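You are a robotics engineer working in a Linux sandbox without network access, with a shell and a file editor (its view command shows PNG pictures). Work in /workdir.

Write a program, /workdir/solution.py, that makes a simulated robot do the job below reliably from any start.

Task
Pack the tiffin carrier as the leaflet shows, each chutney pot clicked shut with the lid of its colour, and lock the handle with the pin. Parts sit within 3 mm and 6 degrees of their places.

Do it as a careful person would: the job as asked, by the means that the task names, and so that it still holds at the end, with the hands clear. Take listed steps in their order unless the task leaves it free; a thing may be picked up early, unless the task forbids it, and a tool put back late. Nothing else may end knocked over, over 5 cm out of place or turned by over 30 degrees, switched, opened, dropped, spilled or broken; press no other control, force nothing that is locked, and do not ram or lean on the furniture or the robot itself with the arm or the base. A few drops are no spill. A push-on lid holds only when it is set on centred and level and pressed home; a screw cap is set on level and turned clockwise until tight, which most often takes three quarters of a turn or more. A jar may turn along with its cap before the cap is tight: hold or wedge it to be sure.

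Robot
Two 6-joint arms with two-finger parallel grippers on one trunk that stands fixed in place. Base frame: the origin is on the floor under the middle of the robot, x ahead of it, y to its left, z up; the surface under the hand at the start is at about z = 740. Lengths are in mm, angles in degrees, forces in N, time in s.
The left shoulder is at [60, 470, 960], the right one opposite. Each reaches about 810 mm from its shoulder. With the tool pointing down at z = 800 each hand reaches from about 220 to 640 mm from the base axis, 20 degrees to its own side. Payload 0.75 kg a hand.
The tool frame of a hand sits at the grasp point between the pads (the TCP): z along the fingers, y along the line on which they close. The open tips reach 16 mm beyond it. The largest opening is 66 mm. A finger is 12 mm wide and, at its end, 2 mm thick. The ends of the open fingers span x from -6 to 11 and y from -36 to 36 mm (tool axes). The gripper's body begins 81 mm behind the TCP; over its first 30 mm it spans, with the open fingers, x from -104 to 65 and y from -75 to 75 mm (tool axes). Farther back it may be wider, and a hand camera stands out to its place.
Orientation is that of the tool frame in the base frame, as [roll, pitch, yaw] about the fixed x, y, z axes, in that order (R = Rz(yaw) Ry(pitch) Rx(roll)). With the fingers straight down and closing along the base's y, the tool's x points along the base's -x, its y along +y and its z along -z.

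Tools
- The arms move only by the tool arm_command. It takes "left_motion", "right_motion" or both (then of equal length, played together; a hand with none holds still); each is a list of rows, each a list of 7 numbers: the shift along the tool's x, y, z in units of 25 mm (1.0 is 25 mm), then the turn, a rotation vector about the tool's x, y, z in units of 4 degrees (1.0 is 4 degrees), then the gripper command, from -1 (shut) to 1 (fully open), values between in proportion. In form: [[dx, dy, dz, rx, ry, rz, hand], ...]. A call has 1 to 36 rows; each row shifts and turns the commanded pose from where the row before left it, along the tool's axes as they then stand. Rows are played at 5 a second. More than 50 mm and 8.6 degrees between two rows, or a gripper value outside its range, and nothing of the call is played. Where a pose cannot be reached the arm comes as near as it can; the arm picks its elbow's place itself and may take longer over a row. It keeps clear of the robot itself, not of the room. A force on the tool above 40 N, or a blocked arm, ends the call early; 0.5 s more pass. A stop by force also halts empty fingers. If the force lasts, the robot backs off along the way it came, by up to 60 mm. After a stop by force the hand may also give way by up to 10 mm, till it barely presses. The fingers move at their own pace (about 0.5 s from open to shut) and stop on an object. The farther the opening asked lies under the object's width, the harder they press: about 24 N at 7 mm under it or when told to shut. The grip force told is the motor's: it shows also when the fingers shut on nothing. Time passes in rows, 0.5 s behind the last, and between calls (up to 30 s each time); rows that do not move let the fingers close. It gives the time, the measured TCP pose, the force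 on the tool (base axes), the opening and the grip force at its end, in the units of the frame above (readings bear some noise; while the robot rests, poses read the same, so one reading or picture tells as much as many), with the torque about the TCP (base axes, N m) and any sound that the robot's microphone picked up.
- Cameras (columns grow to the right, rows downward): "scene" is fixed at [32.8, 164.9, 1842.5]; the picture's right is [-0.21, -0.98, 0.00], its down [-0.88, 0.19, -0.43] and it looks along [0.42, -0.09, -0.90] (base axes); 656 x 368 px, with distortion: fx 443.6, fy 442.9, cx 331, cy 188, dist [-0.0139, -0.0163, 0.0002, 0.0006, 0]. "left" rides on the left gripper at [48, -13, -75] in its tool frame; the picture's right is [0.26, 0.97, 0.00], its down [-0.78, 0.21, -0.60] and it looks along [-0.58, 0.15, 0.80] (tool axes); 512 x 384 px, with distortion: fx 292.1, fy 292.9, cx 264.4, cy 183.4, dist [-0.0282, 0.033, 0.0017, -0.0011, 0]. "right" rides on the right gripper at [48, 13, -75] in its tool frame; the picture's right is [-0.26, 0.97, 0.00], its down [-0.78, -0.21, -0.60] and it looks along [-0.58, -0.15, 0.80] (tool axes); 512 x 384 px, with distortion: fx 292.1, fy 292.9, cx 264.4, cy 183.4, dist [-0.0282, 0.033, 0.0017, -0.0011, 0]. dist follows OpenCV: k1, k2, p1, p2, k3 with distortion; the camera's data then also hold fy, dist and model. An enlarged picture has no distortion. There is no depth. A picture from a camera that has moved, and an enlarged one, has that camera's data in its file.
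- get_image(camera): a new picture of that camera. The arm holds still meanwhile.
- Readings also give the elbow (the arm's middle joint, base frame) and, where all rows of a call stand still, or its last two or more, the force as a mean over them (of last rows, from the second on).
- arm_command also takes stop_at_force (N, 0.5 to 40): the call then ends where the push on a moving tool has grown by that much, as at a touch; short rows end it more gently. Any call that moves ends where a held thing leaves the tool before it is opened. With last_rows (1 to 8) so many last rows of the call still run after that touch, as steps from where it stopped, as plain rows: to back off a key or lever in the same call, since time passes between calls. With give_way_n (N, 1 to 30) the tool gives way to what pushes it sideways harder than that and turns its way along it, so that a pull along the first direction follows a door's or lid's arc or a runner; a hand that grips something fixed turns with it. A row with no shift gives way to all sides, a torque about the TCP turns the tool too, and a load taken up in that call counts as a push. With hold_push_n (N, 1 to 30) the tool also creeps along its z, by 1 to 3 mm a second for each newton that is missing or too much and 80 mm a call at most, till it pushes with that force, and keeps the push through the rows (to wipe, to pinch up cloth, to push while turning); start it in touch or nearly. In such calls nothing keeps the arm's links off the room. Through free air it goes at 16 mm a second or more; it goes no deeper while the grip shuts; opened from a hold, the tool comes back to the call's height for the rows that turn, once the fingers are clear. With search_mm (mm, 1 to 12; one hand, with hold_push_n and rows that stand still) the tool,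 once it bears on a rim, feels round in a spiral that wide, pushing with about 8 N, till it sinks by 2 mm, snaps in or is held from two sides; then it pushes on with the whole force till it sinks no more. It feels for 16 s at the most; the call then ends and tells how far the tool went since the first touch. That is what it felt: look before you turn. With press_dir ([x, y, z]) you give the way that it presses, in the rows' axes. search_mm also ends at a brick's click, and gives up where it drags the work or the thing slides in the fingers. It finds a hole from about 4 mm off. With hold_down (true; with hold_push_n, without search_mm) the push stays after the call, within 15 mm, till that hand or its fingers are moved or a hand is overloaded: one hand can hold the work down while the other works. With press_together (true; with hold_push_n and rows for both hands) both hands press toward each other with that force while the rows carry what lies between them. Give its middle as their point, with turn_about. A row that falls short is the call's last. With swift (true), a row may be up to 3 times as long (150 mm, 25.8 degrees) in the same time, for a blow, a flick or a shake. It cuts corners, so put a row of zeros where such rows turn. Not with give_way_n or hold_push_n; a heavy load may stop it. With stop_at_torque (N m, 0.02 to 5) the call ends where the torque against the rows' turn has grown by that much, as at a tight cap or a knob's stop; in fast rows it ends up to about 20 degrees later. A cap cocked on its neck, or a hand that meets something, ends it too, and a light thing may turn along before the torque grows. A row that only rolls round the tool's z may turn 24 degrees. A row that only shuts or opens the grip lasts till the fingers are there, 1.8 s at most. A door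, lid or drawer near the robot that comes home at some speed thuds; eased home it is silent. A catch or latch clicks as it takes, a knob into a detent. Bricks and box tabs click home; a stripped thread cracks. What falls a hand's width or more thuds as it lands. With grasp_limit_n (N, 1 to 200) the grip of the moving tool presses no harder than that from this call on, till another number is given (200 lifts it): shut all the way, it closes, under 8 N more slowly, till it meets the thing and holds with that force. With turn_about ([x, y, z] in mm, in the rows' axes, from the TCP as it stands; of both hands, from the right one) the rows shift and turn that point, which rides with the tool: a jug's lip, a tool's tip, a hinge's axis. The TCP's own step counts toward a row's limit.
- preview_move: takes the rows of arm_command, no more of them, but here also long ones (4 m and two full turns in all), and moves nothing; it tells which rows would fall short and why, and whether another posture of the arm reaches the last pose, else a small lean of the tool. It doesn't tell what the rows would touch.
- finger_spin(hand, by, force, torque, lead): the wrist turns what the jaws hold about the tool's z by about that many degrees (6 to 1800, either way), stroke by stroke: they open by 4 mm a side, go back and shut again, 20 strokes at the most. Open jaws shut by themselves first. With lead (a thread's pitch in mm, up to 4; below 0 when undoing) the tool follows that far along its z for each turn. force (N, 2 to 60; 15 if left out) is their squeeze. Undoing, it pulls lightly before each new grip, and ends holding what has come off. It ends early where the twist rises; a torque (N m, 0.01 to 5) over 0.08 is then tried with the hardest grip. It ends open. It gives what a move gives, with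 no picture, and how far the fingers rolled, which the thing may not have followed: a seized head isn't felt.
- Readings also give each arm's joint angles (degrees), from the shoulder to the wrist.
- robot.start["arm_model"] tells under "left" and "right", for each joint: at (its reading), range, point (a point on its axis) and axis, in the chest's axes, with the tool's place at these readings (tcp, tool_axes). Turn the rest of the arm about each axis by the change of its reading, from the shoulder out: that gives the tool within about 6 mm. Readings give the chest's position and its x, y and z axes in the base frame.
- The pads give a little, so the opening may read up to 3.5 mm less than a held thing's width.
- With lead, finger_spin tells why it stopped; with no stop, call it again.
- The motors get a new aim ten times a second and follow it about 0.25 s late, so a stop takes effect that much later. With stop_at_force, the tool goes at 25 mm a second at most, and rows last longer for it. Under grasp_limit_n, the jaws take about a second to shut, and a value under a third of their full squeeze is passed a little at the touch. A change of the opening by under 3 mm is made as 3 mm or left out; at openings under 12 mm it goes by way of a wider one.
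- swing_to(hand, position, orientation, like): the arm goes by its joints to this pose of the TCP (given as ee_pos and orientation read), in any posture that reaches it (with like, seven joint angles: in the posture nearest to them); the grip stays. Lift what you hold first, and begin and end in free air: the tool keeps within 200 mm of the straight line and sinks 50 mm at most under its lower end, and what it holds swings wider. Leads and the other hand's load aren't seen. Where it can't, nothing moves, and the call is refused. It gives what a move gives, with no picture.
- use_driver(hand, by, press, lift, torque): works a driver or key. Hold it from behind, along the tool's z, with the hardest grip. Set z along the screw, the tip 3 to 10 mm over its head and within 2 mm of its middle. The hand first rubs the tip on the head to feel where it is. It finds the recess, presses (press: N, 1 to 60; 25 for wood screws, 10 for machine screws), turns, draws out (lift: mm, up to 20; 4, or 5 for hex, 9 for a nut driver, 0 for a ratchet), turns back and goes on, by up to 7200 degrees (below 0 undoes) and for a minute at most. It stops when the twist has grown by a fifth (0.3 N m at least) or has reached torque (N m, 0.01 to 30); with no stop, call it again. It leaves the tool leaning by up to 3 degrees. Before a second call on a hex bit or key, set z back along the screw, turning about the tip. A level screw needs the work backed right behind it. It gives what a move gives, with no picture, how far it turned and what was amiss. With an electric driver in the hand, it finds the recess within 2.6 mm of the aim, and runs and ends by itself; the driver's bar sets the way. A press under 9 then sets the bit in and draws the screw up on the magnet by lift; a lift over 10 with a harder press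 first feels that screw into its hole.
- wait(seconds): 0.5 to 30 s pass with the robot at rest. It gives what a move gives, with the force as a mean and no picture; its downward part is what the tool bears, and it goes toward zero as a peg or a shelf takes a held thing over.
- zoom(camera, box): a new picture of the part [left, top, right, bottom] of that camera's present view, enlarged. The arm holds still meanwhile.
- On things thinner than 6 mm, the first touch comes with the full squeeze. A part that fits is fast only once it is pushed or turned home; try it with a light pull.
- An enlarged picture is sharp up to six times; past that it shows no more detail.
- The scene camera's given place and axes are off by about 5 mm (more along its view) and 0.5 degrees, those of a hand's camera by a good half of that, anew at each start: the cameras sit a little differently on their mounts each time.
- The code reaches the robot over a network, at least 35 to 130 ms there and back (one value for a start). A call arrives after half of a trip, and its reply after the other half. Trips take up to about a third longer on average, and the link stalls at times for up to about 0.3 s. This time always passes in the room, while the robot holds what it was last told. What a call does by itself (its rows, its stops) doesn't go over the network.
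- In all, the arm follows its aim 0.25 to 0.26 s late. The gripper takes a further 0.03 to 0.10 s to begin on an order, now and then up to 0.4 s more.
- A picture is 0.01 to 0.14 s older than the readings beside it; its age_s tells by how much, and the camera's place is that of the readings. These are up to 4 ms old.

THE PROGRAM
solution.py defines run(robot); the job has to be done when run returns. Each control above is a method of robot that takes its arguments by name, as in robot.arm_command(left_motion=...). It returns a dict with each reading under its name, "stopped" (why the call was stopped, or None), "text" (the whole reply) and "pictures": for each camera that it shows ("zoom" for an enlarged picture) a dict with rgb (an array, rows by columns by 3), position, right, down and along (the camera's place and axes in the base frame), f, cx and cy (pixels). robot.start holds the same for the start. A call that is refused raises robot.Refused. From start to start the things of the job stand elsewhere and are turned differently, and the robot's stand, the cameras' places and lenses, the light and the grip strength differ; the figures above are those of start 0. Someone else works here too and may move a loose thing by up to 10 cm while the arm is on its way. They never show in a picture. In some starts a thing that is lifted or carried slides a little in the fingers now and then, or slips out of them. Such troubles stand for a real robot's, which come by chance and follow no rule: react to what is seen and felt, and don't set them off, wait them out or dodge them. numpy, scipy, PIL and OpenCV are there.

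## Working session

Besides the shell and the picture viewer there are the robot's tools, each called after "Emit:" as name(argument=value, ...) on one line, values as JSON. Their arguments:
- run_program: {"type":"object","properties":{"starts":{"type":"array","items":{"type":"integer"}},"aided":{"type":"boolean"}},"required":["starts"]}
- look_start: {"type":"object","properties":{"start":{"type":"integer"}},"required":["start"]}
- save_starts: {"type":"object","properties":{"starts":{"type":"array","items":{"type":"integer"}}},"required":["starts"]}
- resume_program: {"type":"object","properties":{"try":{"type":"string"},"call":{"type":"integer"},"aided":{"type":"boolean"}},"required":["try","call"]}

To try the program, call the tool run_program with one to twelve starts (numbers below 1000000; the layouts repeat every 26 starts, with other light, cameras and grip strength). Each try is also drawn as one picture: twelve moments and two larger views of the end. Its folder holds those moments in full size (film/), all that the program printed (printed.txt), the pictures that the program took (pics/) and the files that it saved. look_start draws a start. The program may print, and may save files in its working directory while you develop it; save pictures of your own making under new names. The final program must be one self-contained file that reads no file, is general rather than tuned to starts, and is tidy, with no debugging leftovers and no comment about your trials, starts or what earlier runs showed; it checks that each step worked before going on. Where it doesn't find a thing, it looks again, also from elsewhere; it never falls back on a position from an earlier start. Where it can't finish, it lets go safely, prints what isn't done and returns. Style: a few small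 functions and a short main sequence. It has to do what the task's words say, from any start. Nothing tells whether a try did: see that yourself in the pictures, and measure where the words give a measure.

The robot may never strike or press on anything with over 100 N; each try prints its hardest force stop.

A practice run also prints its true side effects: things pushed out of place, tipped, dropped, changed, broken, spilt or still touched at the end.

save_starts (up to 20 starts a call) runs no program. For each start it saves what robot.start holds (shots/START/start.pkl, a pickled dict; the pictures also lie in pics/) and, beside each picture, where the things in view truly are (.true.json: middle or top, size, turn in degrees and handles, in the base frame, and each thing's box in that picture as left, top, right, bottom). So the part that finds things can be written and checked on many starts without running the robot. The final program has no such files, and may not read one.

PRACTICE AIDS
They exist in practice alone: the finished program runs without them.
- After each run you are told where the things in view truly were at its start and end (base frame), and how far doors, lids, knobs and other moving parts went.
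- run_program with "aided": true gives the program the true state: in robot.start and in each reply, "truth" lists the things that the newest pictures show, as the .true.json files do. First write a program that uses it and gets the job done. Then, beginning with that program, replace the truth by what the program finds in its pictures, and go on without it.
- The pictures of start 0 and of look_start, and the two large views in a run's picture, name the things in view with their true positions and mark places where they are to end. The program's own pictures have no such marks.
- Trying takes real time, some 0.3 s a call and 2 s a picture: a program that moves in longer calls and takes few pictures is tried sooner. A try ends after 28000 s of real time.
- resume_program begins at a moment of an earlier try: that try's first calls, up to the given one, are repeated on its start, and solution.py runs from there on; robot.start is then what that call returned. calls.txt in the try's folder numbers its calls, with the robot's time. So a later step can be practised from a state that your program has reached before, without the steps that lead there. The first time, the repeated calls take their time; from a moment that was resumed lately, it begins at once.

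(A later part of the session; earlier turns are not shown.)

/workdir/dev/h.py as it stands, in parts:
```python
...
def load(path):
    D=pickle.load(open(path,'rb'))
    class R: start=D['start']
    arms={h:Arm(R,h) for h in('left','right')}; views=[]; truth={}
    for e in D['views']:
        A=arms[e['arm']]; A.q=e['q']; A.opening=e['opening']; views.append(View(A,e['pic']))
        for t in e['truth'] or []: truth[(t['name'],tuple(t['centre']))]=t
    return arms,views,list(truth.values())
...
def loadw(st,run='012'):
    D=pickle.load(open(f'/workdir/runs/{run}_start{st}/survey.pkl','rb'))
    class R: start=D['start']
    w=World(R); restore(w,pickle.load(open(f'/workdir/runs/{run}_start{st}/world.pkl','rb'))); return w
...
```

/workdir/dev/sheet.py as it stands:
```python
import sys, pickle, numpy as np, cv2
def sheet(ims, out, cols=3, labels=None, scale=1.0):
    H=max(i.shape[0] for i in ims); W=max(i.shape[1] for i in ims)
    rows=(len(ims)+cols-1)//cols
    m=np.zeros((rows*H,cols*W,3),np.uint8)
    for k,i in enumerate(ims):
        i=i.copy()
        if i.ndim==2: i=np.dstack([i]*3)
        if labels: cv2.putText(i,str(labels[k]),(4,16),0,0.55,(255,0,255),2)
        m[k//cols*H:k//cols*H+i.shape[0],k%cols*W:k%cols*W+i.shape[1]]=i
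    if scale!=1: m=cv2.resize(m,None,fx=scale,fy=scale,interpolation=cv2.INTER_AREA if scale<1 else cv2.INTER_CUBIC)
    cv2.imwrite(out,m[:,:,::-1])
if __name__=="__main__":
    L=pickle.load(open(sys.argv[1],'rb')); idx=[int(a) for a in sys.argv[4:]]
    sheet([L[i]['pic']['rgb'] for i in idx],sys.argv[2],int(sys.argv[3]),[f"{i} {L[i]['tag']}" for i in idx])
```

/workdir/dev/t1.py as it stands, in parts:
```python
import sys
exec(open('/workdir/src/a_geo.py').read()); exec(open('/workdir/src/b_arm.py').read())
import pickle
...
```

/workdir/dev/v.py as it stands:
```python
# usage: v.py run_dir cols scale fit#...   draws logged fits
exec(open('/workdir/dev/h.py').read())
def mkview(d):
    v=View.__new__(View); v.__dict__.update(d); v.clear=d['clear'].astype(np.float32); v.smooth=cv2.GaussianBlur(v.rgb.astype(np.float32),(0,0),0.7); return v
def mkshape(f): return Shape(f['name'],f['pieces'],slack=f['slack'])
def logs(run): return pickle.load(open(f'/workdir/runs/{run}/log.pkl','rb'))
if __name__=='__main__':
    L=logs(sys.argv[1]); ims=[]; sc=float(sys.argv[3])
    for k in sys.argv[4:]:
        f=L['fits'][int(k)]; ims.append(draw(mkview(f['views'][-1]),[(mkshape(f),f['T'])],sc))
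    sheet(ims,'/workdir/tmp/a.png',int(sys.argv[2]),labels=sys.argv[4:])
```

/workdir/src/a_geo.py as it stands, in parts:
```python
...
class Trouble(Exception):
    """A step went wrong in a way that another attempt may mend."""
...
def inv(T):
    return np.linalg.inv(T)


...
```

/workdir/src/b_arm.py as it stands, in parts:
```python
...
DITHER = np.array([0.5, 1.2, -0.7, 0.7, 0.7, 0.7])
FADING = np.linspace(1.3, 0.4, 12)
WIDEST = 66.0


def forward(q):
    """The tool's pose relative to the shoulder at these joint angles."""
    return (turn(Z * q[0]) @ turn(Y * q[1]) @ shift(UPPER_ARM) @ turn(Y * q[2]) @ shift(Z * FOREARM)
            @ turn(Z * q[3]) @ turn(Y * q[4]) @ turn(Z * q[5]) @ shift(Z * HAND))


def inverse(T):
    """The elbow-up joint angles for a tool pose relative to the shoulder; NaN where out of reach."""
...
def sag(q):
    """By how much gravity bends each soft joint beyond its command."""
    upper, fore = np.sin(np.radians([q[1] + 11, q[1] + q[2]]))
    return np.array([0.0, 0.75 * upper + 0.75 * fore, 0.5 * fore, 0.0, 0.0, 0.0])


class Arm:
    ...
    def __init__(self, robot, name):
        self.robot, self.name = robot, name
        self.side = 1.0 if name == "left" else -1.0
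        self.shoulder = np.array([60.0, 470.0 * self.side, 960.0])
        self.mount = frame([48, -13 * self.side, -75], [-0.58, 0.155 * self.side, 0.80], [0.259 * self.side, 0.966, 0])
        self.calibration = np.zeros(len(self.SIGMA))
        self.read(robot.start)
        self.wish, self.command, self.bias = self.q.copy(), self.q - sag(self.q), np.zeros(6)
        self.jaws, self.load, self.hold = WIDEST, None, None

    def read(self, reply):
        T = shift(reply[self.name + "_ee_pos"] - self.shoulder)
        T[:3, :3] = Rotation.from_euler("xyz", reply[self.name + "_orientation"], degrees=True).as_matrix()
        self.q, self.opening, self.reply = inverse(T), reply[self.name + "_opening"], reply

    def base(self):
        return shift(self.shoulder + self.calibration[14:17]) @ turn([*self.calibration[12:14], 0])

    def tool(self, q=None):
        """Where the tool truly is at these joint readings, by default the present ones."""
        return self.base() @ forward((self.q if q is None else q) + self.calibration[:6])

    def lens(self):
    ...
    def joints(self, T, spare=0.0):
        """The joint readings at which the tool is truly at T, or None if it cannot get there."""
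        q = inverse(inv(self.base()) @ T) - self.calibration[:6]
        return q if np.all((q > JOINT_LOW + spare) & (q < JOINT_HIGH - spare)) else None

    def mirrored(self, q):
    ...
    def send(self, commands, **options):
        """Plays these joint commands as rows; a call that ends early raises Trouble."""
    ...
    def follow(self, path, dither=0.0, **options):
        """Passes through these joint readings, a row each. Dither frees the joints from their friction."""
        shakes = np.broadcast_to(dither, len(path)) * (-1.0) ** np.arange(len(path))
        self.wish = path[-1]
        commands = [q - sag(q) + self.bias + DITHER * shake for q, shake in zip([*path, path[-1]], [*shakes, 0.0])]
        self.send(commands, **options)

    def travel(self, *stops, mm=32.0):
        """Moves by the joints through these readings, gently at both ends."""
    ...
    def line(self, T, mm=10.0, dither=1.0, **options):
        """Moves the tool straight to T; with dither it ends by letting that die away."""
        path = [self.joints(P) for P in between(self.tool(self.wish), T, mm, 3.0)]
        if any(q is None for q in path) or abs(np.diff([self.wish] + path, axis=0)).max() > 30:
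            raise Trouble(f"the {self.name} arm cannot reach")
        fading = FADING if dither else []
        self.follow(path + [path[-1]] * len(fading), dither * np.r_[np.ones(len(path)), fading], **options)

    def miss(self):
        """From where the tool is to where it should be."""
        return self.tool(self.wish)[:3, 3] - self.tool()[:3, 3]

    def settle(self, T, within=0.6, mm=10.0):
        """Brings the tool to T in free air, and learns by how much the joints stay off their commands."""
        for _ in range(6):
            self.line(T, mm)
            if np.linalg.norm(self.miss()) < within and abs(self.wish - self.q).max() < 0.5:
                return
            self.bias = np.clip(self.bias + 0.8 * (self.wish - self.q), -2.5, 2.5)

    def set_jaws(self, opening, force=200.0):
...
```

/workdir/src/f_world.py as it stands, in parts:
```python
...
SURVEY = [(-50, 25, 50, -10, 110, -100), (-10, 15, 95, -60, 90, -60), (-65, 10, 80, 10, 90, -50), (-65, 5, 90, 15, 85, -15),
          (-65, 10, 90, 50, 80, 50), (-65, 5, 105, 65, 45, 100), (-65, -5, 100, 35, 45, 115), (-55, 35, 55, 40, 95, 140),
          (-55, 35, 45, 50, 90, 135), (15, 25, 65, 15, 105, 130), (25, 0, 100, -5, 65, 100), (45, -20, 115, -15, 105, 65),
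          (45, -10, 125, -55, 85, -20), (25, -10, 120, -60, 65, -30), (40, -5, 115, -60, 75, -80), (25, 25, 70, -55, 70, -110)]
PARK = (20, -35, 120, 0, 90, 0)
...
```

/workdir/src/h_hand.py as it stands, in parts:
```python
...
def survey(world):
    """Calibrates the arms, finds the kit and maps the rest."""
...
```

View /workdir/tmp/a.png

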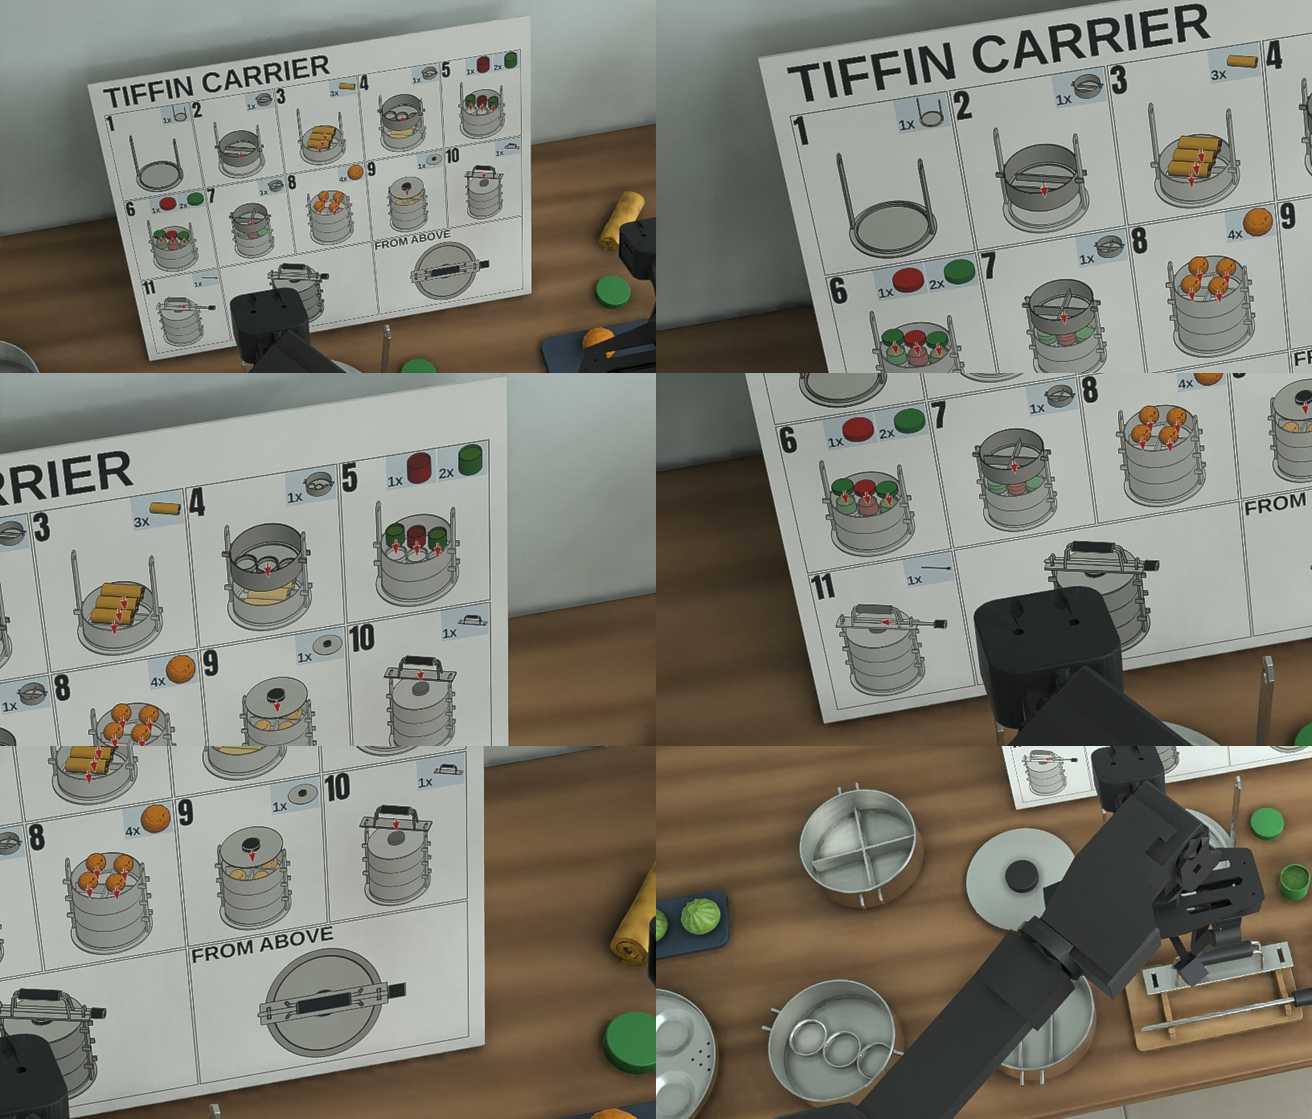

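```bash
cd /workdir && cat dev/t14.py | head -20; cat > dev/t15.py <<'E'
exec(open('/workdir/dev/v.py').read().split("if __name__")[0])
L=logs('013_start1')
for m in L['moves']:
    if m['n']>69: print(m['n'],int(m['side']),m['rows'],round(m['dither'],1),m['wish'].round(0),'q-cmd',(m['q']-m['cmd']),'sag',sag(m['q'])[1:3],'miss',m['miss'].round(1),np.array(m['force']).round(0))
E
OMP_NUM_THREADS=1 python3 dev/t15.py | sed 's/  */ /g' | head -90
```

```text
exec(open('/workdir/dev/h.py').read())
def torques(q):
    a,b,c,d=np.radians([q[1],q[1]+q[2],q[3],q[4]])
    elbow=0.05955*np.cos(a)+0.3*np.sin(a); fore=0.3*np.sin(b); hand=0.1*(np.sin(b)*np.cos(d)+np.cos(b)*np.cos(c)*np.sin(d))
    return np.array([0,2.0*elbow+1.15*fore+0.7*hand,1.15*fore+0.7*hand,-0.07*np.sin(b)*np.sin(c)*np.sin(d),0.07*(np.sin(b)*np.cos(c)*np.cos(d)+np.cos(b)*np.sin(d)),0])*9.81
if __name__=='__main__':
  Arm.SIGMA=np.r_[Arm.SIGMA,.15,.3,1,1]
  Arm.tool=lambda s,q=None: s.base()@forward((lambda q:q+s.calibration[:6]+np.r_[0,s.calibration[18:22],0]*torques(q))(s.q if q is None else q))
  import re
  src=open('/workdir/src/c_view.py').read(); exec(src[src.index('def calibrate'):].replace('36','44').replace('2, 18','2, 22'))
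  for st in map(int,sys.argv[1:]):
    D=pickle.load(open(f'runs/012_start{st}/survey.pkl','rb')); arms,V,truth=load(f'runs/012_start{st}/survey.pkl'); P=pickle.load(open(f'runs/012_start{st}/cal.pkl','rb'))[1]; w=loadw(st)
    for a,b in zip(arms.values(),w.arms): a.calibration=np.r_[b.calibration,0,0,0,0]
    w.arms=tuple(arms.values())
    for v in V: v.place()
    r0=epipolar_misses(V,P); refine(w,V,P); r=epipolar_misses(V,P)
    print(st,'med',np.median(abs(r0)).round(3),np.median(abs(r)).round(3),[a.calibration[18:].round(3).tolist() for a in w.arms],' '.join(f'{t.pose[2,3]-740-t.shape.rest:.1f}' for t in w.things[4:]))
70 1 19 0.0 [-24. 1. 136. -0. 46. 64.] q-cmd [-0.08 0.04 -0.02 -0.31 0.42 -0.27] sag [0.67 0.35] miss [-1.7 2. -4.3] [ 1. -0. 3.]
73 1 14 1.3 [-24. 3. 137. 0. 42. 65.] q-cmd [ 0.1 0.5 0.26 -0.07 0.07 0.04] sag [0.66 0.32] miss [-0.7 -0. -1. ] [-0. 1. 0.]
74 1 15 1.3 [-24. 7. 138. 0. 37. 65.] q-cmd [-0.08 0.5 0.16 0.05 0.17 -0.12] sag [0.66 0.29] miss [-0.6 0.6 -1.2] [ 1. -1. 0.]
75 1 13 1.3 [-24. 7. 138. 0. 37. 65.] q-cmd [-0.01 0.55 0.27 0.1 -0.08 0.01] sag [0.66 0.29] miss [-0.2 -0.3 0.3] [-2. 0. 0.]
77 1 17 1.3 [-24. 11. 139. 0. 32. 66.] q-cmd [ 0.01 0.69 0.21 -0.12 -0.15 0.19] sag [0.66 0.25] miss [-0.1 -0.1 0.9] [ 1. -0. -4.]
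79 1 6 0.0 [-24. 3. 137. 0. 41. 66.] q-cmd [ 0.01 1.53 0.37 -0.17 0.09 -0.02] sag [0.66 0.31] miss [ 3.1 -1.3 5.1] [-0. -0. -8.]
81 1 16 0.0 [-35. 28. 67. -1. 89. 55.] q-cmd [-0. 0.3 0.48 0.14 0.36 -0.08] sag [1.21 0.5 ] miss [ 0.5 -1.5 -6.3] [-2. 0. 0.]
84 1 13 1.3 [-35. 28. 67. -1. 89. 55.] q-cmd [ 0.04 1.1 0.57 -0.03 0.01 -0.03] sag [1.22 0.5 ] miss [-0.2 -0.7 1. ] [-3. 2. -3.]
85 1 17 1.3 [-35. 30. 73. -1. 82. 55.] q-cmd [-0.01 0.93 0.75 0.11 -0.03 0.03] sag [1.22 0.49] miss [ 0.4 -1.1 0.5] [ 0. -1. -1.]
86 1 13 1.3 [-35. 30. 73. -1. 82. 55.] q-cmd [ 0.02 1.01 0.84 -0.05 -0.09 -0.05] sag [1.22 0.49] miss [ 0.5 -0.1 1.3] [-5. 3. -3.]
87 1 13 1.3 [-35. 30. 73. -1. 82. 55.] q-cmd [ 0.08 1.13 0.62 0.02 -0.12 -0.08] sag [1.22 0.49] miss [-1.2 -0. 0.1] [ 0. 0. -2.]
88 1 13 1.3 [-35. 30. 73. -1. 82. 55.] q-cmd [0. 1.25 0.43 0.08 0. 0.03] sag [1.22 0.49] miss [-0.3 0.6 0.1] [-2. 2. -3.]
90 1 13 1.3 [-35. 30. 73. -1. 82. 55.] q-cmd [ 0.06 1.33 0.52 0.02 0.23 -0.16] sag [1.22 0.49] miss [ 0.6 -0.3 1.2] [-4. 4. -5.]
91 1 13 1.3 [-35. 30. 73. -1. 82. 55.] q-cmd [ 0.08 1.36 0.43 0.1 0.18 -0.01] sag [1.22 0.49] miss [-0.6 -0.1 0.1] [-1. 0. -4.]
92 1 13 1.3 [-35. 30. 73. -1. 82. 55.] q-cmd [0.08 1.33 0.43 0. 0.08 0.03] sag [1.22 0.49] miss [-0.2 0.5 -0.2] [-2. 0. -4.]
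94 1 36 1.3 [-35. 41. 82. -1. 61. 55.] q-cmd [ 0.07 0.72 0.4 -0.14 0.24 -0.2 ] sag [1.22 0.42] miss [-0.9 1.5 -5.2] [-5. 4. 0.]
96 1 4 0.0 [-35. 39. 82. -1. 63. 55.] q-cmd [ 0.08 2.15 0.5 -0.17 0.16 -0.12] sag [1.22 0.42] miss [ 2.8 -1.1 7.2] [ 0. -0. -5.]
97 1 7 0.0 [-35. 33. 78. -1. 74. 55.] q-cmd [ 0.1 1.86 0.94 -0.19 -0.23 -0.16] sag [1.22 0.47] miss [ 2.1 -0.6 6.8] [ 1. -0. -4.]
98 1 8 0.0 [-35. 28. 67. -1. 89. 55.] q-cmd [ 0.12 1.74 0.97 -0.17 -0.1 -0.17] sag [1.22 0.5 ] miss [ 1.1 -0.2 5.9] [ 0. -0. -4.]
102 1 20 0.0 [ 20. -35. 120. 0. 90. 0.] q-cmd [ 0.04 0.51 0.19 -0.03 -0.29 0.13] sag [0.44 0.5 ] miss [-2.4 -0.3 -2. ] [4. 2. 3.]
103 -1 22 0.0 [38. 47. 60. 8. 69. 11.] q-cmd [ 0.03 0.02 1.48 -0.17 -0.13 -0.13] sag [1.34 0.48] miss [ 1.2 1.3 -7.6] [-7. -6. 1.]
106 -1 15 1.3 [39. 49. 61. 8. 66. 12.] q-cmd [ 0.04 0.92 -0.03 -0.02 0.32 0.02] sag [1.35 0.47] miss [-1.8 -1.8 -6.7] [2. 2. 0.]
107 -1 13 1.3 [39. 49. 61. 8. 66. 12.] q-cmd [ 0.01 1.22 0.42 -0.14 0.24 0.09] sag [1.35 0.47] miss [1.5 1.9 3.8] [-4. -3. -1.]
108 -1 13 1.3 [39. 49. 61. 8. 66. 12.] q-cmd [-0. 1.28 0.16 -0.1 0.15 -0.02] sag [1.35 0.47] miss [-0.9 -0.6 0. ] [ 4. 4. -1.]
109 -1 15 1.3 [39. 51. 61. 8. 64. 11.] q-cmd [-0.06 1.09 0.07 -0.07 0.18 0.13] sag [1.36 0.46] miss [-1.9 -0.8 -2.3] [-1. -1. 1.]
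110 -1 13 1.3 [39. 51. 61. 8. 64. 11.] q-cmd [-0.03 1.11 0.32 -0.03 -0.07 -0.07] sag [1.35 0.46] miss [ 0.2 -0.1 0.9] [4. 4. 0.]
112 -1 17 1.3 [39. 53. 61. 8. 62. 11.] q-cmd [-0.04 0.95 0.28 0.1 0.23 -0.12] sag [1.36 0.46] miss [ 0.7 -0.2 -0.9] [-2. -2. 0.]
114 -1 6 0.0 [39. 49. 60. 8. 67. 12.] q-cmd [ 0.02 2.31 0.82 0.07 -0.22 -0.01] sag [1.36 0.47] miss [ 4.8 2.5 15. ] [ 1. 2. -5.]
116 -1 10 0.0 [57. 51. 59. 7. 64. 22.] q-cmd [ 0.14 0.54 -0.02 -0.09 0.3 0.52] sag [1.37 0.47] miss [ 0.5 -2.6 -6.5] [-1. -1. 3.]
119 -1 13 1.3 [56. 51. 58. 7. 64. 23.] q-cmd [-0.02 1.14 0.45 0.26 -0.01 -0.25] sag [1.37 0.47] miss [1.5 0.1 1.6] [-0. -1. -0.]
120 -1 13 1.3 [56. 51. 58. 7. 64. 23.] q-cmd [-0.05 1.11 0.17 0.07 0.27 0.04] sag [1.37 0.47] miss [-0.7 0.1 -1.2] [1. 1. 0.]
121 -1 15 1.3 [56. 53. 59. 7. 61. 22.] q-cmd [ 0.03 1.04 0.4 0.09 0.13 -0.09] sag [1.37 0.46] miss [ 0.4 -0. -0.8] [-1. -3. -0.]
123 -1 13 1.3 [56. 55. 55. 8. 66. 21.] q-cmd [0.06 0.83 0.42 0.06 0.09 0.13] sag [1.39 0.47] miss [ 0.1 -0.7 -2.9] [ -7. -10. 0.]
124 -1 13 1.3 [56. 55. 55. 8. 66. 21.] q-cmd [-0.03 0.88 0.26 0.08 0.28 -0.11] sag [1.39 0.47] miss [-0.7 0.2 -1. ] [-6. -9. 1.]
125 -1 13 1.3 [56. 55. 55. 8. 66. 21.] q-cmd [-0.05 1.13 0.38 0.02 0.01 0.06] sag [1.39 0.47] miss [-0.2 0.7 2.9] [2. 3. 0.]
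126 -1 13 1.3 [56. 55. 55. 8. 66. 21.] q-cmd [ 0.08 1.34 0.49 -0.15 0.05 0.19] sag [1.39 0.47] miss [1.4 0.9 3.3] [-2. -4. -1.]
127 -1 13 1.3 [56. 55. 55. 8. 66. 21.] q-cmd [ 0.02 1.47 0.28 -0.18 0.21 0.02] sag [1.39 0.47] miss [-0.4 0.4 0.9] [ 0. -0. -1.]
128 -1 13 1.3 [56. 55. 55. 8. 66. 21.] q-cmd [-0. 1.57 0.27 -0.05 0.36 0.07] sag [1.39 0.47] miss [0.5 0.6 1.1] [-4. -6. -2.]
129 -1 15 1.3 [56. 57. 55. 8. 64. 21.] q-cmd [ 0.02 0.9 0.67 0.03 0.01 -0.13] sag [1.39 0.46] miss [-0.3 -1.1 -4.5] [ 0. -0. 1.]
131 -1 4 0.0 [56. 55. 55. 8. 66. 21.] q-cmd [ 0.09 2.05 0.97 -0.03 -0.64 -0.12] sag [1.39 0.46] miss [1.8 1.2 8.3] [ 3. 4. -4.]
132 -1 3 0.0 [56. 53. 55. 8. 68. 22.] q-cmd [ 0.04 2.03 1.23 0.09 -0.59 -0.22] sag [1.39 0.47] miss [2.3 2. 9.5] [ 1. 2. -4.]
136 -1 26 0.0 [-20. -35. 120. -0. 90. -0.] q-cmd [-0.02 0.54 0.11 0.26 -0.22 -0.26] sag [0.44 0.5 ] miss [-2.6 -0.2 -1.4] [ 5. -1. 2.]
137 1 24 0.0 [-52. 48. 60. -7. 76. -81.] q-cmd [-0.17 0.28 0.89 0.35 0.14 -0.01] sag [1.35 0.48] miss [ 0.9 1.2 -9.1] [-7. 8. 1.]
140 1 15 1.3 [-52. 50. 61. -8. 73. -81.] q-cmd [0.05 0.92 0.28 0.24 0.01 0.04] sag [1.36 0.47] miss [-2. 2. -6.1] [-1. 2. 1.]
141 1 13 1.3 [-52. 50. 61. -8. 73. -81.] q-cmd [0.06 0.9 0.37 0.08 0.19 0.21] sag [1.36 0.47] miss [ 0.6 -0.1 -1. ] [-3. 1. 1.]
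142 1 14 1.3 [-53. 52. 61. -8. 71. -81.] q-cmd [-0.05 1. 0.18 -0.05 0.16 0.06] sag [1.36 0.46] miss [ 1.3 1.4 -1. ] [ 3. -4. 0.]
143 1 13 1.3 [-53. 52. 61. -8. 71. -81.] q-cmd [-0.01 1.02 0.56 0.09 0.08 0.04] sag [1.35 0.46] miss [ 0.7 -1.8 1.8] [-0. 1. -0.]
144 1 13 1.3 [-53. 52. 61. -8. 71. -81.] q-cmd [ 0.05 1.11 0.48 0.21 -0.18 0.02] sag [1.36 0.46] miss [-1.3 -0. 0.9] [ 1. -1. -1.]
145 1 13 1.3 [-53. 52. 61. -8. 71. -81.] q-cmd [ 0.08 1.23 0.41 -0.02 0.17 0.21] sag [1.36 0.46] miss [ 0.9 -0.7 0.9] [-2. 4. 1.]
146 1 13 1.3 [-53. 52. 61. -8. 71. -81.] q-cmd [0.09 1.37 0.24 0.2 0.23 0.07] sag [1.36 0.46] miss [-0.6 -0.3 0.7] [-5. 6. -1.]
148 1 16 1.3 [-53. 53. 62. -8. 68. -81.] q-cmd [ 0.06 1.15 0.22 0.18 0.15 -0.02] sag [1.36 0.45] miss [-1. 0.7 -1.3] [0. 1. 0.]
150 1 6 0.0 [-53. 50. 61. -7. 73. -81.] q-cmd [ 0.11 2.43 0.76 0.07 -0.42 0.29] sag [1.36 0.46] miss [ 1.5 -3. 13.3] [ 1. -1. -5.]
152 1 12 0.0 [ -32. 30. 65. -4. 84. -123.] q-cmd [ 0. 2.35 -0.2 -0.14 0.02 0.31] sag [1.25 0.5 ] miss [-1.9 2.6 7.6] [10. -6. -1.]
155 1 13 1.3 [ -32. 30. 64. -3. 85. -124.] q-cmd [ 0.05 1.42 0.42 -0.09 0.23 0.19] sag [1.25 0.5 ] miss [0.5 0.4 2.7] [-3. 1. -2.]
156 1 13 1.3 [ -32. 30. 64. -3. 85. -124.] q-cmd [ 0.03 1.29 0.57 0.08 -0.03 0.07] sag [1.24 0.5 ] miss [-0.4 -0.1 0.2] [ 6. -3. 1.]
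157 1 26 1.3 [ -32. 38. 77. -4. 64. -122.] q-cmd [ 0.02 0.88 0.67 -0.1 -0.01 0.06] sag [1.24 0.45] miss [ 0. 0.4 -2.9] [-2. 2. -0.]
158 1 13 1.3 [ -32. 38. 77. -4. 64. -122.] q-cmd [0.11 0.95 0.53 0.19 0.05 0.03] sag [1.24 0.45] miss [-1.3 -1.1 -0.5] [-4. 4. -0.]
159 1 15 1.3 [ -32. 41. 79. -4. 60. -122.] q-cmd [0.02 0.88 0.36 0.17 0.14 0.14] sag [1.24 0.44] miss [-1.5 0.1 -1.9] [-4. 2. 1.]
160 1 13 1.3 [ -32. 41. 79. -4. 60. -122.] q-cmd [-0.06 1.02 0.41 0.06 0.18 0.19] sag [1.24 0.44] miss [1. 0.4 1.1] [-2. 1. -1.]
161 1 13 1.3 [ -32. 41. 79. -4. 60. -122.] q-cmd [-0.01 1.16 0.39 0.14 0.02 -0.11] sag [1.24 0.44] miss [-0.4 -0.3 1.4] [-3. 2. -1.]
162 1 13 1.3 [ -32. 41. 79. -4. 60. -122.] q-cmd [-0.04 1.28 0.27 0.09 -0. 0.05] sag [1.24 0.44] miss [-0.3 0.6 0.8] [ 3. -2. -2.]
164 1 13 1.3 [ -32. 41. 78. -4. 61. -122.] q-cmd [0.06 1. 0.35 0.07 0.01 0.22] sag [1.25 0.44] miss [-1. -0. -1.5] [ 1. 0. -0.]
165 1 13 1.3 [ -32. 41. 78. -4. 61. -122.] q-cmd [ 0.05 1.02 0.44 0.16 -0.13 0.01] sag [1.25 0.44] miss [-0.1 -0.2 0.4] [-2. 1. -0.]
166 1 15 1.3 [ -32. 43. 78. -4. 59. -122.] q-cmd [ 0.04 0.88 0.3 0.17 0.14 -0.02] sag [1.25 0.43] miss [-0.3 0. -1.4] [-3. 2. -0.]
168 1 4 0.0 [ -32. 41. 78. -4. 61. -122.] q-cmd [ 0.06 1.91 0.69 -0.24 -0.39 0.37] sag [1.25 0.43] miss [ 3.1 -0.9 9.4] [ 2. -2. -5.]
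169 1 3 0.0 [ -32. 38. 77. -4. 65. -122.] q-cmd [ 0.06 2.01 0.79 -0.07 -0.25 0.36] sag [1.25 0.45] miss [ 3.4 -1.7 10.8] [ 1. -0. -5.]
170 1 4 0.0 [ -32. 35. 74. -4. 70. -123.] q-cmd [ 0.08 1.98 0.8 -0.13 -0.11 0.46] sag [1.25 0.47] miss [ 2.9 -1.4 10.5] [ 0. 0. -5.]
171 1 4 0.0 [ -32. 33. 70. -3. 77. -123.] q-cmd [ 0.08 1.9 0.93 -0.13 -0.16 0.32] sag [1.25 0.48] miss [ 2.5 -1.1 10.5] [ 0. -1. -5.]
172 1 5 0.0 [ -32. 31. 63. -3. 86. -124.] q-cmd [ 0.08 1.99 0.82 -0.08 -0.21 0.25] sag [1.26 0.5 ] miss [ 0.8 -0.1 10.7] [-0. -1. -5.]
176 1 18 0.0 [ 20. -35. 120. 0. 90. 0.] q-cmd [-0.22 0.79 -0.09 0.01 -0.05 -0.2 ] sag [0.45 0.5 ] miss [-3.1 0.2 -0.9] [4. 1. 2.]
177 -1 17 0.0 [ 44. 22. 105. 4. 59. 20.] q-cmd [-0.1 0.13 0.75 -0.21 0.1 0.08] sag [1. 0.4] miss [-0.3 1.3 -4.7] [-4. -3. 1.]
180 -1 15 1.3 [ 44. 25. 105. 5. 57. 20.] q-cmd [ 0.02 0.77 0.37 0.08 -0.26 0.02] sag [1.01 0.38] miss [-1. -1.5 -1.7] [ 1. -0. -1.]
181 -1 13 1.3 [ 44. 25. 105. 5. 57. 20.] q-cmd [ 0.04 0.87 0.34 -0.21 -0.09 0.01] sag [1.01 0.38] miss [-0.2 0.6 0.1] [1. 1. 1.]
182 -1 15 1.3 [ 44. 27. 107. 5. 54. 20.] q-cmd [ 0.02 0.87 0.36 0.06 -0.33 -0.25] sag [1. 0.36] miss [-0.2 -0.2 0.4] [-1. -1. -1.]
184 -1 17 1.3 [ 44. 30. 107. 6. 52. 19.] q-cmd [ 0.03 0.89 0.36 0.2 0.06 -0.23] sag [1.01 0.34] miss [1.3 0.4 0.3] [ 0. -1. 2.]
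186 -1 6 0.0 [ 44. 25. 106. 5. 58. 20.] q-cmd [ 0.01 1.7 0.69 0.05 -0.34 -0.26] sag [1.01 0.37] miss [2.9 2.8 6.8] [ 0. 0. -6.]
188 -1 18 0.0 [ 67. 45. 71. -9. 69. -53.] q-cmd [-0.12 0.38 0.87 0. -0.24 0.3 ] sag [1.29 0.45] miss [-1.1 0.9 -4.6] [-3. -8. 1.]
191 -1 13 1.3 [ 67. 45. 71. -9. 70. -53.] q-cmd [-0.02 0.93 0.64 0.07 -0.25 -0.04] sag [1.3 0.45] miss [-0. 0.5 -0.7] [-1. -4. -0.]
192 -1 15 1.3 [ 67. 47. 71. -10. 67. -53.] q-cmd [ 0.01 1.24 0.35 -0.04 -0.05 0.15] sag [1.3 0.44] miss [-0.2 0.5 0.6] [ 0. 1. -1.]
194 -1 13 1.3 [ 67. 47. 71. -9. 67. -53.] q-cmd [ 0.02 1.32 0.29 -0.01 0.24 -0.01] sag [1.3 0.44] miss [0.3 1.3 1. ] [-1. -2. -1.]
195 -1 13 1.3 [ 67. 47. 71. -9. 67. -53.] q-cmd [0.03 1.35 0.27 0.03 0.19 0.05] sag [1.3 0.44] miss [ 0.3 -0. 0.5] [-1. -4. -1.]
196 -1 15 1.3 [ 67. 49. 71. -10. 65. -52.] q-cmd [-0. 1.03 0.15 0.03 0.28 0.05] sag [1.3 0.43] miss [-0.7 -1.2 -2.9] [-2. -6. 0.]
198 -1 4 0.0 [ 67. 47. 71. -9. 67. -53.] q-cmd [-0.03 2.41 0.17 0.07 0.05 0.1 ] sag [1.3 0.43] miss [0.8 2.2 9.3] [ 1. 3. -5.]
199 -1 3 0.0 [ 67. 45. 71. -9. 70. -53.] q-cmd [-0.04 2.2 0.6 0.07 -0.18 0.02] sag [1.3 0.45] miss [1. 2.8 9.4] [ 2. 2. -5.]
203 -1 26 0.0 [-20. -35. 120. -0. 90. -0.] q-cmd [-0.03 0.73 0.03 -0.05 -0.19 -0.44] sag [0.45 0.5 ] miss [-2.6 1.3 -0.9] [ 4. -1. 2.]
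204 1 26 0.0 [-79. 50. 64. 33. 73. -31.] q-cmd [ 0.28 0.65 0.29 -0.46 0.45 0.52] sag [1.34 0.46] miss [-0.8 -0.9 -4.1] [-2. 11. 2.]
207 1 15 1.3 [-78. 51. 65. 34. 71. -31.] q-cmd [-0.42 -0.14 0.46 -0.63 0.34 -0.07] sag [1.34 0.45] miss [ 5.5 3.2 -10.4] [-0. 2. 2.]
208 1 13 1.3 [-78. 51. 65. 34. 71. -31.] q-cmd [-0.78 -1.07 0.45 -1.25 0.68 -0.19] sag [1.34 0.45] miss [ 5.5 3.1 -10.1] [-1. 2. 2.]
209 1 13 1.3 [-78. 51. 65. 34. 71. -31.] q-cmd [-1.13 -2. 0.46 -1.86 0.98 -0.32] sag [1.34 0.45] miss [ 5.4 3.1 -9.9] [-2. 2. 3.]
210 1 13 1.3 [-78. 51. 65. 34. 71. -31.] q-cmd [-1.52 -2.3 0.48 -2.41 1.19 -0.57] sag [1.34 0.45] miss [ 5.6 3.4 -9.6] [ 0. -3. 3.]
```

```bash
cd /workdir && (OMP_NUM_THREADS=1 python3 dev/t14.py 0 1 2 4 > tmp/o1 & OMP_NUM_THREADS=1 python3 dev/t14.py 5 8 10 11 > tmp/o2; wait; cat tmp/o1 tmp/o2); cat dev/t11.py; python3 - <<'E'
import pickle,numpy as np
np.set_printoptions(suppress=True,precision=1,linewidth=200)
for st in (0,1,2,4,5,8,10,11):
    s=pickle.load(open(f'/workdir/runs/012_start{st}/world.pkl','rb'))
    print(st,s['cal'][0][:17],'|',s['cal'][1][:17])
E
```

```text
0 med 0.6 0.582 [[0.043, 0.074, 0.173, 0.241], [0.034, 0.009, -0.011, 0.058]] 0.4 0.7 0.7 8.7 8.6 9.3 1.3 9.3 0.9 1.7 0.5 0.5 0.5 0.4 0.7 0.7
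1 med 0.627 0.621 [[0.035, -0.004, 0.05, -0.04], [0.01, 0.041, 0.002, -0.229]] 0.3 1.0 0.7 9.0 2.2 9.1 1.5 10.2 10.4 1.6 -0.4 0.2 0.4 -0.3 0.2 1.0
2 med 0.601 0.588 [[0.016, -0.029, -0.093, 0.098], [0.052, -0.039, -0.163, -0.027]] 0.1 0.5 0.5 1.0 8.7 0.6 8.2 9.4 1.6 6.3 0.4 0.5 0.5 0.0 0.7 0.5
4 med 0.519 0.516 [[0.057, 0.017, 0.011, 0.062], [-0.008, -0.042, 0.051, -0.056]] 0.1 0.3 0.2 10.2 9.8 2.1 9.9 9.9 2.1 2.0 0.7 0.7 1.4 1.2 0.6 0.8
5 med 0.47 0.468 [[0.013, 0.018, 0.07, -0.024], [-0.004, -0.066, 0.01, 0.034]] 0.5 0.8 1.1 1.6 0.7 9.3 1.6 10.5 6.3 1.5 1.0 1.2 0.1 0.7 0.4 2.2
8 med 0.399 0.393 [[0.028, 0.014, -0.035, -0.006], [0.031, -0.025, 0.022, 0.076]] 0.1 0.5 0.4 0.3 9.4 8.7 1.2 9.5 9.3 -0.3 -0.0 0.9 -0.3 0.6 -0.1 -0.2
10 med 0.604 0.597 [[0.029, 0.15, 0.108, -0.07], [0.025, -0.017, -0.005, 0.077]] 0.1 1.2 0.8 9.6 1.1 9.2 1.7 9.9 1.5 1.6 0.7 0.8 1.0 0.8 0.7 1.8
11 med 0.667 0.637 [[0.05, 0.107, 0.111, -0.176], [0.049, -0.134, -0.169, 0.148]] 0.2 0.6 0.2 1.0 1.8 1.6 9.2 9.6 9.8 10.1 0.2 -0.1 -0.4 0.8 0.7 0.6
exec(open('/workdir/dev/h.py').read())
for st in map(int,sys.argv[1:]):
    arms,V,truth,P=loadc(st); t=time.time()
    class R: start=pickle.load(open(f'runs/012_start{st}/survey.pkl','rb'))['start']
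    w=World(R); w.arms=w.left,w.right=tuple(arms.values())
    identify(w,V); t1=time.time(); refine(w,V,P); t2=time.time(); map_clutter(w,V)
    c=[a for a in truth if a['name']=='tiffin carrier'][0]
    print(st,f'{t1-t:.0f} {t2-t1:.0f} {time.time()-t2:.0f}s',[t.name for t in w.things if t.pose is None],len(w.clutter),'yaw',round(yaw_of(w.carrier.pose)-180,1),c['yaw'],' '.join(f'{t.pose[2,3]-740-t.shape.rest:.1f}' for t in w.things))
    pickle.dump(state(w),open(f'runs/012_start{st}/world.pkl','wb'))
0 [-0.6 -0.5  0.   2.5  2.2 -2.4  0.2  0.2  0.1  2.  -1.4 -6.5  0.2  0.5 -0.1 -1.4  0.2] | [ 0.1  0.   0.6  0.4  1.   0.4  0.2 -0.  -0.  -5.  -0.5  5.   0.1 -0.2  0.9  1.2  1. ]
1 [-0.7 -0.2 -0.1  0.2 -1.9  1.2  0.1  0.1  0.1 -0.5  2.8 -2.   0.   0.3 -0.7 -0.1  1.5] | [-0.6  0.  -0.2  0.3  1.7  2.6  0.3  0.1  0.2  1.  -2.   7.1  0.2  0.1  1.4 -0.3  0.1]
2 [-0.4 -0.1  0.2  1.8  0.4 -0.   0.4  0.2  0.1  2.5  1.8 -1.8  0.2  0.   0.7 -1.4  1.4] | [ 0.6  0.3 -0.3 -1.4 -0.2 -5.2  0.1  0.  -0.1 -0.1 -1.   2.3 -0.   0.  -0.3  1.   0.7]
4 [-0.3 -0.1  0.1  2.9  2.7 -3.5  0.   0.2 -0.  -1.5  3.   3.5  0.1  0.   1.7 -1.5  0.2] | [ 1.1 -0.4 -0.4 -1.  -0.9 -1.5  0.3  0.3  0.2  0.7  2.6 -0.2 -0.   0.5 -0.2  0.8  0.1]
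5 [ 0.1 -0.5 -0.2 -0.1  2.   4.3  0.  -0.1  0.  -2.3  3.5  1.2  0.   0.5  1.1 -0.7  0.3] | [ 0.5  0.3 -0.  -0.9  0.5 -1.3  0.2  0.   0.   0.  -2.7 -0.9  0.1 -0.1 -0.2  0.8  0.9]
8 [-0.1  0.2  0.1  1.5 -0.1 -1.6  0.3  0.2  0.1 -0.9  2.3 -2.9  0.1 -0.2  0.8 -1.   1.3] | [ 0.3 -0.1 -0.5 -0.2 -1.2 -0.3  0.4  0.1 -0.   0.1  2.1 -2.2  0.   0.4 -0.1  0.8 -0.3]
10 [-0.7  0.2 -0.2  2.5  1.4 -1.   0.5  0.1  0.1  3.3 -2.7 -5.1  0.2 -0.1 -0.9 -0.7  0.3] | [-0.1  0.4 -0.1  1.2  0.9 -0.4  0.2 -0.  -0.   1.5 -0.4 -1.5  0.1 -0.2  0.7  0.8  0.6]
11 [-0.6 -0.2  0.4  3.9  0.4  1.4  0.6 -0.   0.1 -1.2 -2.2 -0.4  0.2 -0.2 -0.6 -1.6 -1.7] | [-0.3  0.1 -0.8  2.6  0.1 -1.4  0.1 -0.  -0.1 -4.4 -1.5  6.8  0.2  0.2  1.2  1.4 -1.2]
```

```bash
cd /workdir && OMP_NUM_THREADS=1 python3 dev/v.py 013_start1 3 1 0 3 4 6 7 18 20 19 21
```

```text
(no output)
```

View /workdir/tmp/a.png

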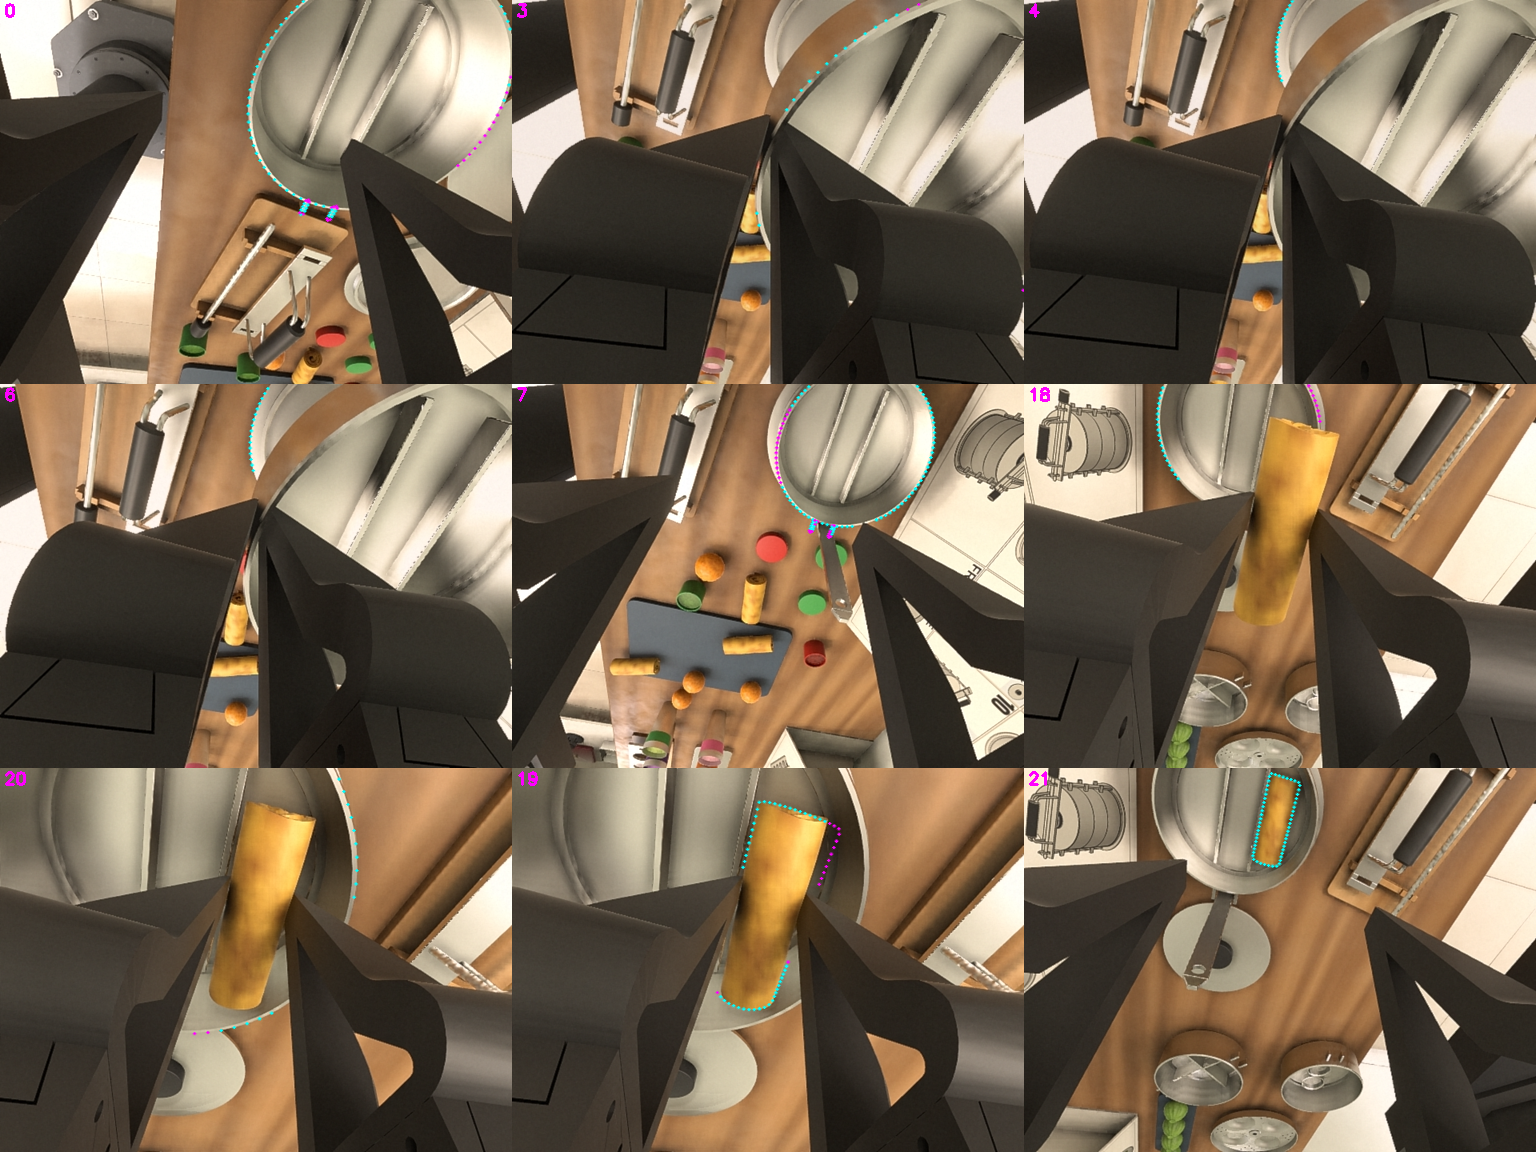

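```bash
cd /workdir && python3 - <<'E'
import re
p='src/b_arm.py'; s=open(p).read()
s=s.replace('''FADING = np.linspace(1.3, 0.4, 12)
WIDEST = 66.0
''','''FADING = np.linspace(1.4, 0.4, 14)
FRICTION = np.array([0.1, 0.85, 0.35, 0.2, 0.3, 0.2])
FLEX = 0.2
WIDEST = 66.0
''')
s=s.replace('''    """By how much gravity bends each soft joint beyond its command."""''','''    """By how much gravity bends each soft joint beyond its command; FLEX times that more goes unread."""''')
s=s.replace("0.75 * upper + 0.75 * fore, 0.5 * fore","0.7 * upper + 0.7 * fore, 0.45 * fore")
s=s.replace('''        return self.base() @ forward((self.q if q is None else q) + self.calibration[:6])
''','''        q = self.q if q is None else q
        return self.base() @ forward(q + self.calibration[:6] + FLEX * sag(q))
''')
s=s.replace('''        q = inverse(inv(self.base()) @ T) - self.calibration[:6]
''','''        q = inverse(inv(self.base()) @ T) - self.calibration[:6]
        q -= FLEX * sag(q)
''')
s=s.replace('''        self.jaws, self.load, self.hold = WIDEST, None, None
''','''        self.jaws, self.load, self.grip, self.hold = WIDEST, None, None, None
''')
s=s.replace('''        shakes = np.broadcast_to(dither, len(path)) * (-1.0) ** np.arange(len(path))
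        self.wish = path[-1]
        commands = [q - sag(q) + self.bias + DITHER * shake for q, shake in zip([*path, path[-1]], [*shakes, 0.0])]
        self.send(commands, **options)
''','''        shakes = np.broadcast_to(dither, len(path)) * (-1.0) ** np.arange(len(path))
        pushes = FRICTION * np.clip(np.diff([self.wish, *path], axis=0) / 0.1, -1, 1) * (0.4 if np.any(dither) else 1.0)
        extras = [*(pushes + DITHER * shakes[:, None]), 0 if np.any(dither) else pushes[-1], 0]
        self.wish = path[-1]
        self.send([q - sag(q) + self.bias + extra for q, extra in zip([*path, path[-1], path[-1]], extras)], **options)
''')
s=s.replace('''        for _ in range(6):
            self.line(T, mm)
            if np.linalg.norm(self.miss()) < within and abs(self.wish - self.q).max() < 0.5:
                return
            self.bias = np.clip(self.bias + 0.8 * (self.wish - self.q), -2.5, 2.5)
''','''        for attempt in range(6):
            self.line(T, mm)
            off = np.linalg.norm(self.miss())
            if off < within and abs(self.wish - self.q).max() < 0.5:
                return
            if off > 5 and attempt >= 2:
                self.bias = np.zeros(6)
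                raise Trouble(f"something is in the {self.name} hand's way")
            self.bias = np.clip(self.bias + 0.6 * np.clip(self.wish - self.q, -0.4, 0.4), -1, 1)
''')
open(p,'w').write(s)
E
cat > dev/t16.py <<'E'
exec(open('/workdir/dev/h.py').read())
w=loadw(0)
for q in SURVEY+[PARK]:
    T=w.left.tool(np.array(q,float)); print(T[:3,3].round(),T[:3,2].round(1),end=' | ')
print()
import json
for st in range(13):
    t=json.load(open(f'/workdir/shots/{st}/pics/000_scene.true.json'))
    t=t if isinstance(t,list) else t.get('things',t)
    d={a['name']:a for a in t}
    c=d.get('tiffin carrier')
    if c: print(st,c.get('centre') or c.get('middle'),c.get('yaw'),round(np.hypot(c['centre'][0]-60,c['centre'][1]-470)),[(k[:8],d[k]['centre'][:2]) for k in ('tiffin lid','carrying handle') if k in d])
E
OMP_NUM_THREADS=1 python3 dev/t16.py; python3 -c "
import pickle
D=pickle.load(open('/workdir/runs/012_start0/survey.pkl','rb')); print(D['start'].keys())"
```

```text
[ 324.  109. 1086.] [-0.2  0.  -1. ] | [ 396.  234. 1032.] [-0.4 -0.8 -0.5] | [ 266.  120. 1049.] [ 0.2  0.1 -1. ] | [ 271.  150. 1036.] [ 0.3  0.2 -1. ] | [ 373.  159. 1068.] [ 0.7  0.3 -0.6] | [ 380.   92. 1050.] [ 0.8 -0.2 -0.5] | [ 331.   90. 1109.] [ 0.7 -0.4 -0.6] | [ 450.  135. 1023.] [ 0.5  0.5 -0.7] | [ 490.  121. 1100.] [ 0.7  0.4 -0.6] | [ 454.  628. 1023.] [-0.4  0.2 -0.9] | [ 427.  625. 1012.] [ 0.2  0.1 -1. ] | [ 216.  562. 1056.] [-0.1 -0.4 -0.9] | [ 339.  520. 1024.] [ 0.4 -0.7 -0.6] | [ 422.  461. 1042.] [ 0.5 -0.6 -0.6] | [ 412.  544. 1047.] [ 0.5 -0.6 -0.6] | [ 605.  549. 1057.] [ 0.5 -0.6 -0.6] | [ 232.  537. 1066.] [ 0.   0.1 -1. ] | 
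0 [545.0, 80.0, 827.0] -90.0 622 [('tiffin l', [562.0, 246.0]), ('carrying', [410.0, 59.0])]
1 [511.0, 193.0, 827.0] -91.0 529 [('tiffin l', [511.0, 349.0]), ('carrying', [371.0, 154.0])]
2 [487.0, 76.0, 827.0] -93.0 581 [('tiffin l', [516.0, 273.0]), ('carrying', [350.0, 63.0])]
3 [481.0, 177.0, 827.0] -88.0 513 [('tiffin l', [507.0, 354.0]), ('carrying', [339.0, 157.0])]
4 [559.0, 73.0, 827.0] -87.0 638 [('tiffin l', [550.0, 241.0]), ('carrying', [405.0, 51.0])]
5 [507.0, 126.0, 827.0] -95.0 564 [('tiffin l', [518.0, 302.0]), ('carrying', [361.0, 105.0])]
6 [482.0, 139.0, 827.0] -90.0 536 [('tiffin l', [518.0, 302.0]), ('carrying', [360.0, 109.0])]
7 [482.0, 116.0, 827.0] -88.0 551 [('tiffin l', [506.0, 305.0]), ('carrying', [357.0, 100.0])]
8 [479.0, 241.0, 827.0] -94.0 477 [('tiffin l', [518.0, 402.0]), ('carrying', [344.0, 216.0])]
9 [508.0, 108.0, 827.0] -95.0 576 [('tiffin l', [518.0, 302.0]), ('carrying', [364.0, 119.0])]
10 [527.0, 235.0, 827.0] -91.0 523 [('tiffin l', [569.0, 413.0]), ('carrying', [384.0, 235.0])]
11 [545.0, 145.0, 827.0] -92.0 584 [('tiffin l', [569.0, 304.0]), ('carrying', [423.0, 116.0])]
12 [539.0, 135.0, 827.0] -85.0 585 [('tiffin l', [569.0, 325.0]), ('carrying', [410.0, 109.0])]
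dict_keys(['stopped', 'text', 'time_s', 'left_ee_pos', 'left_orientation', 'left_contact_force', 'left_wrist_torque', 'left_opening', 'left_finger_force', 'left_joint angles', 'left_elbow', 'right_ee_pos', 'right_orientation', 'right_contact_force', 'right_wrist_torque', 'right_opening', 'right_finger_force', 'right_joint angles', 'right_elbow', 'chest position', 'chest axes', 'truth', 'arm_model'])
```

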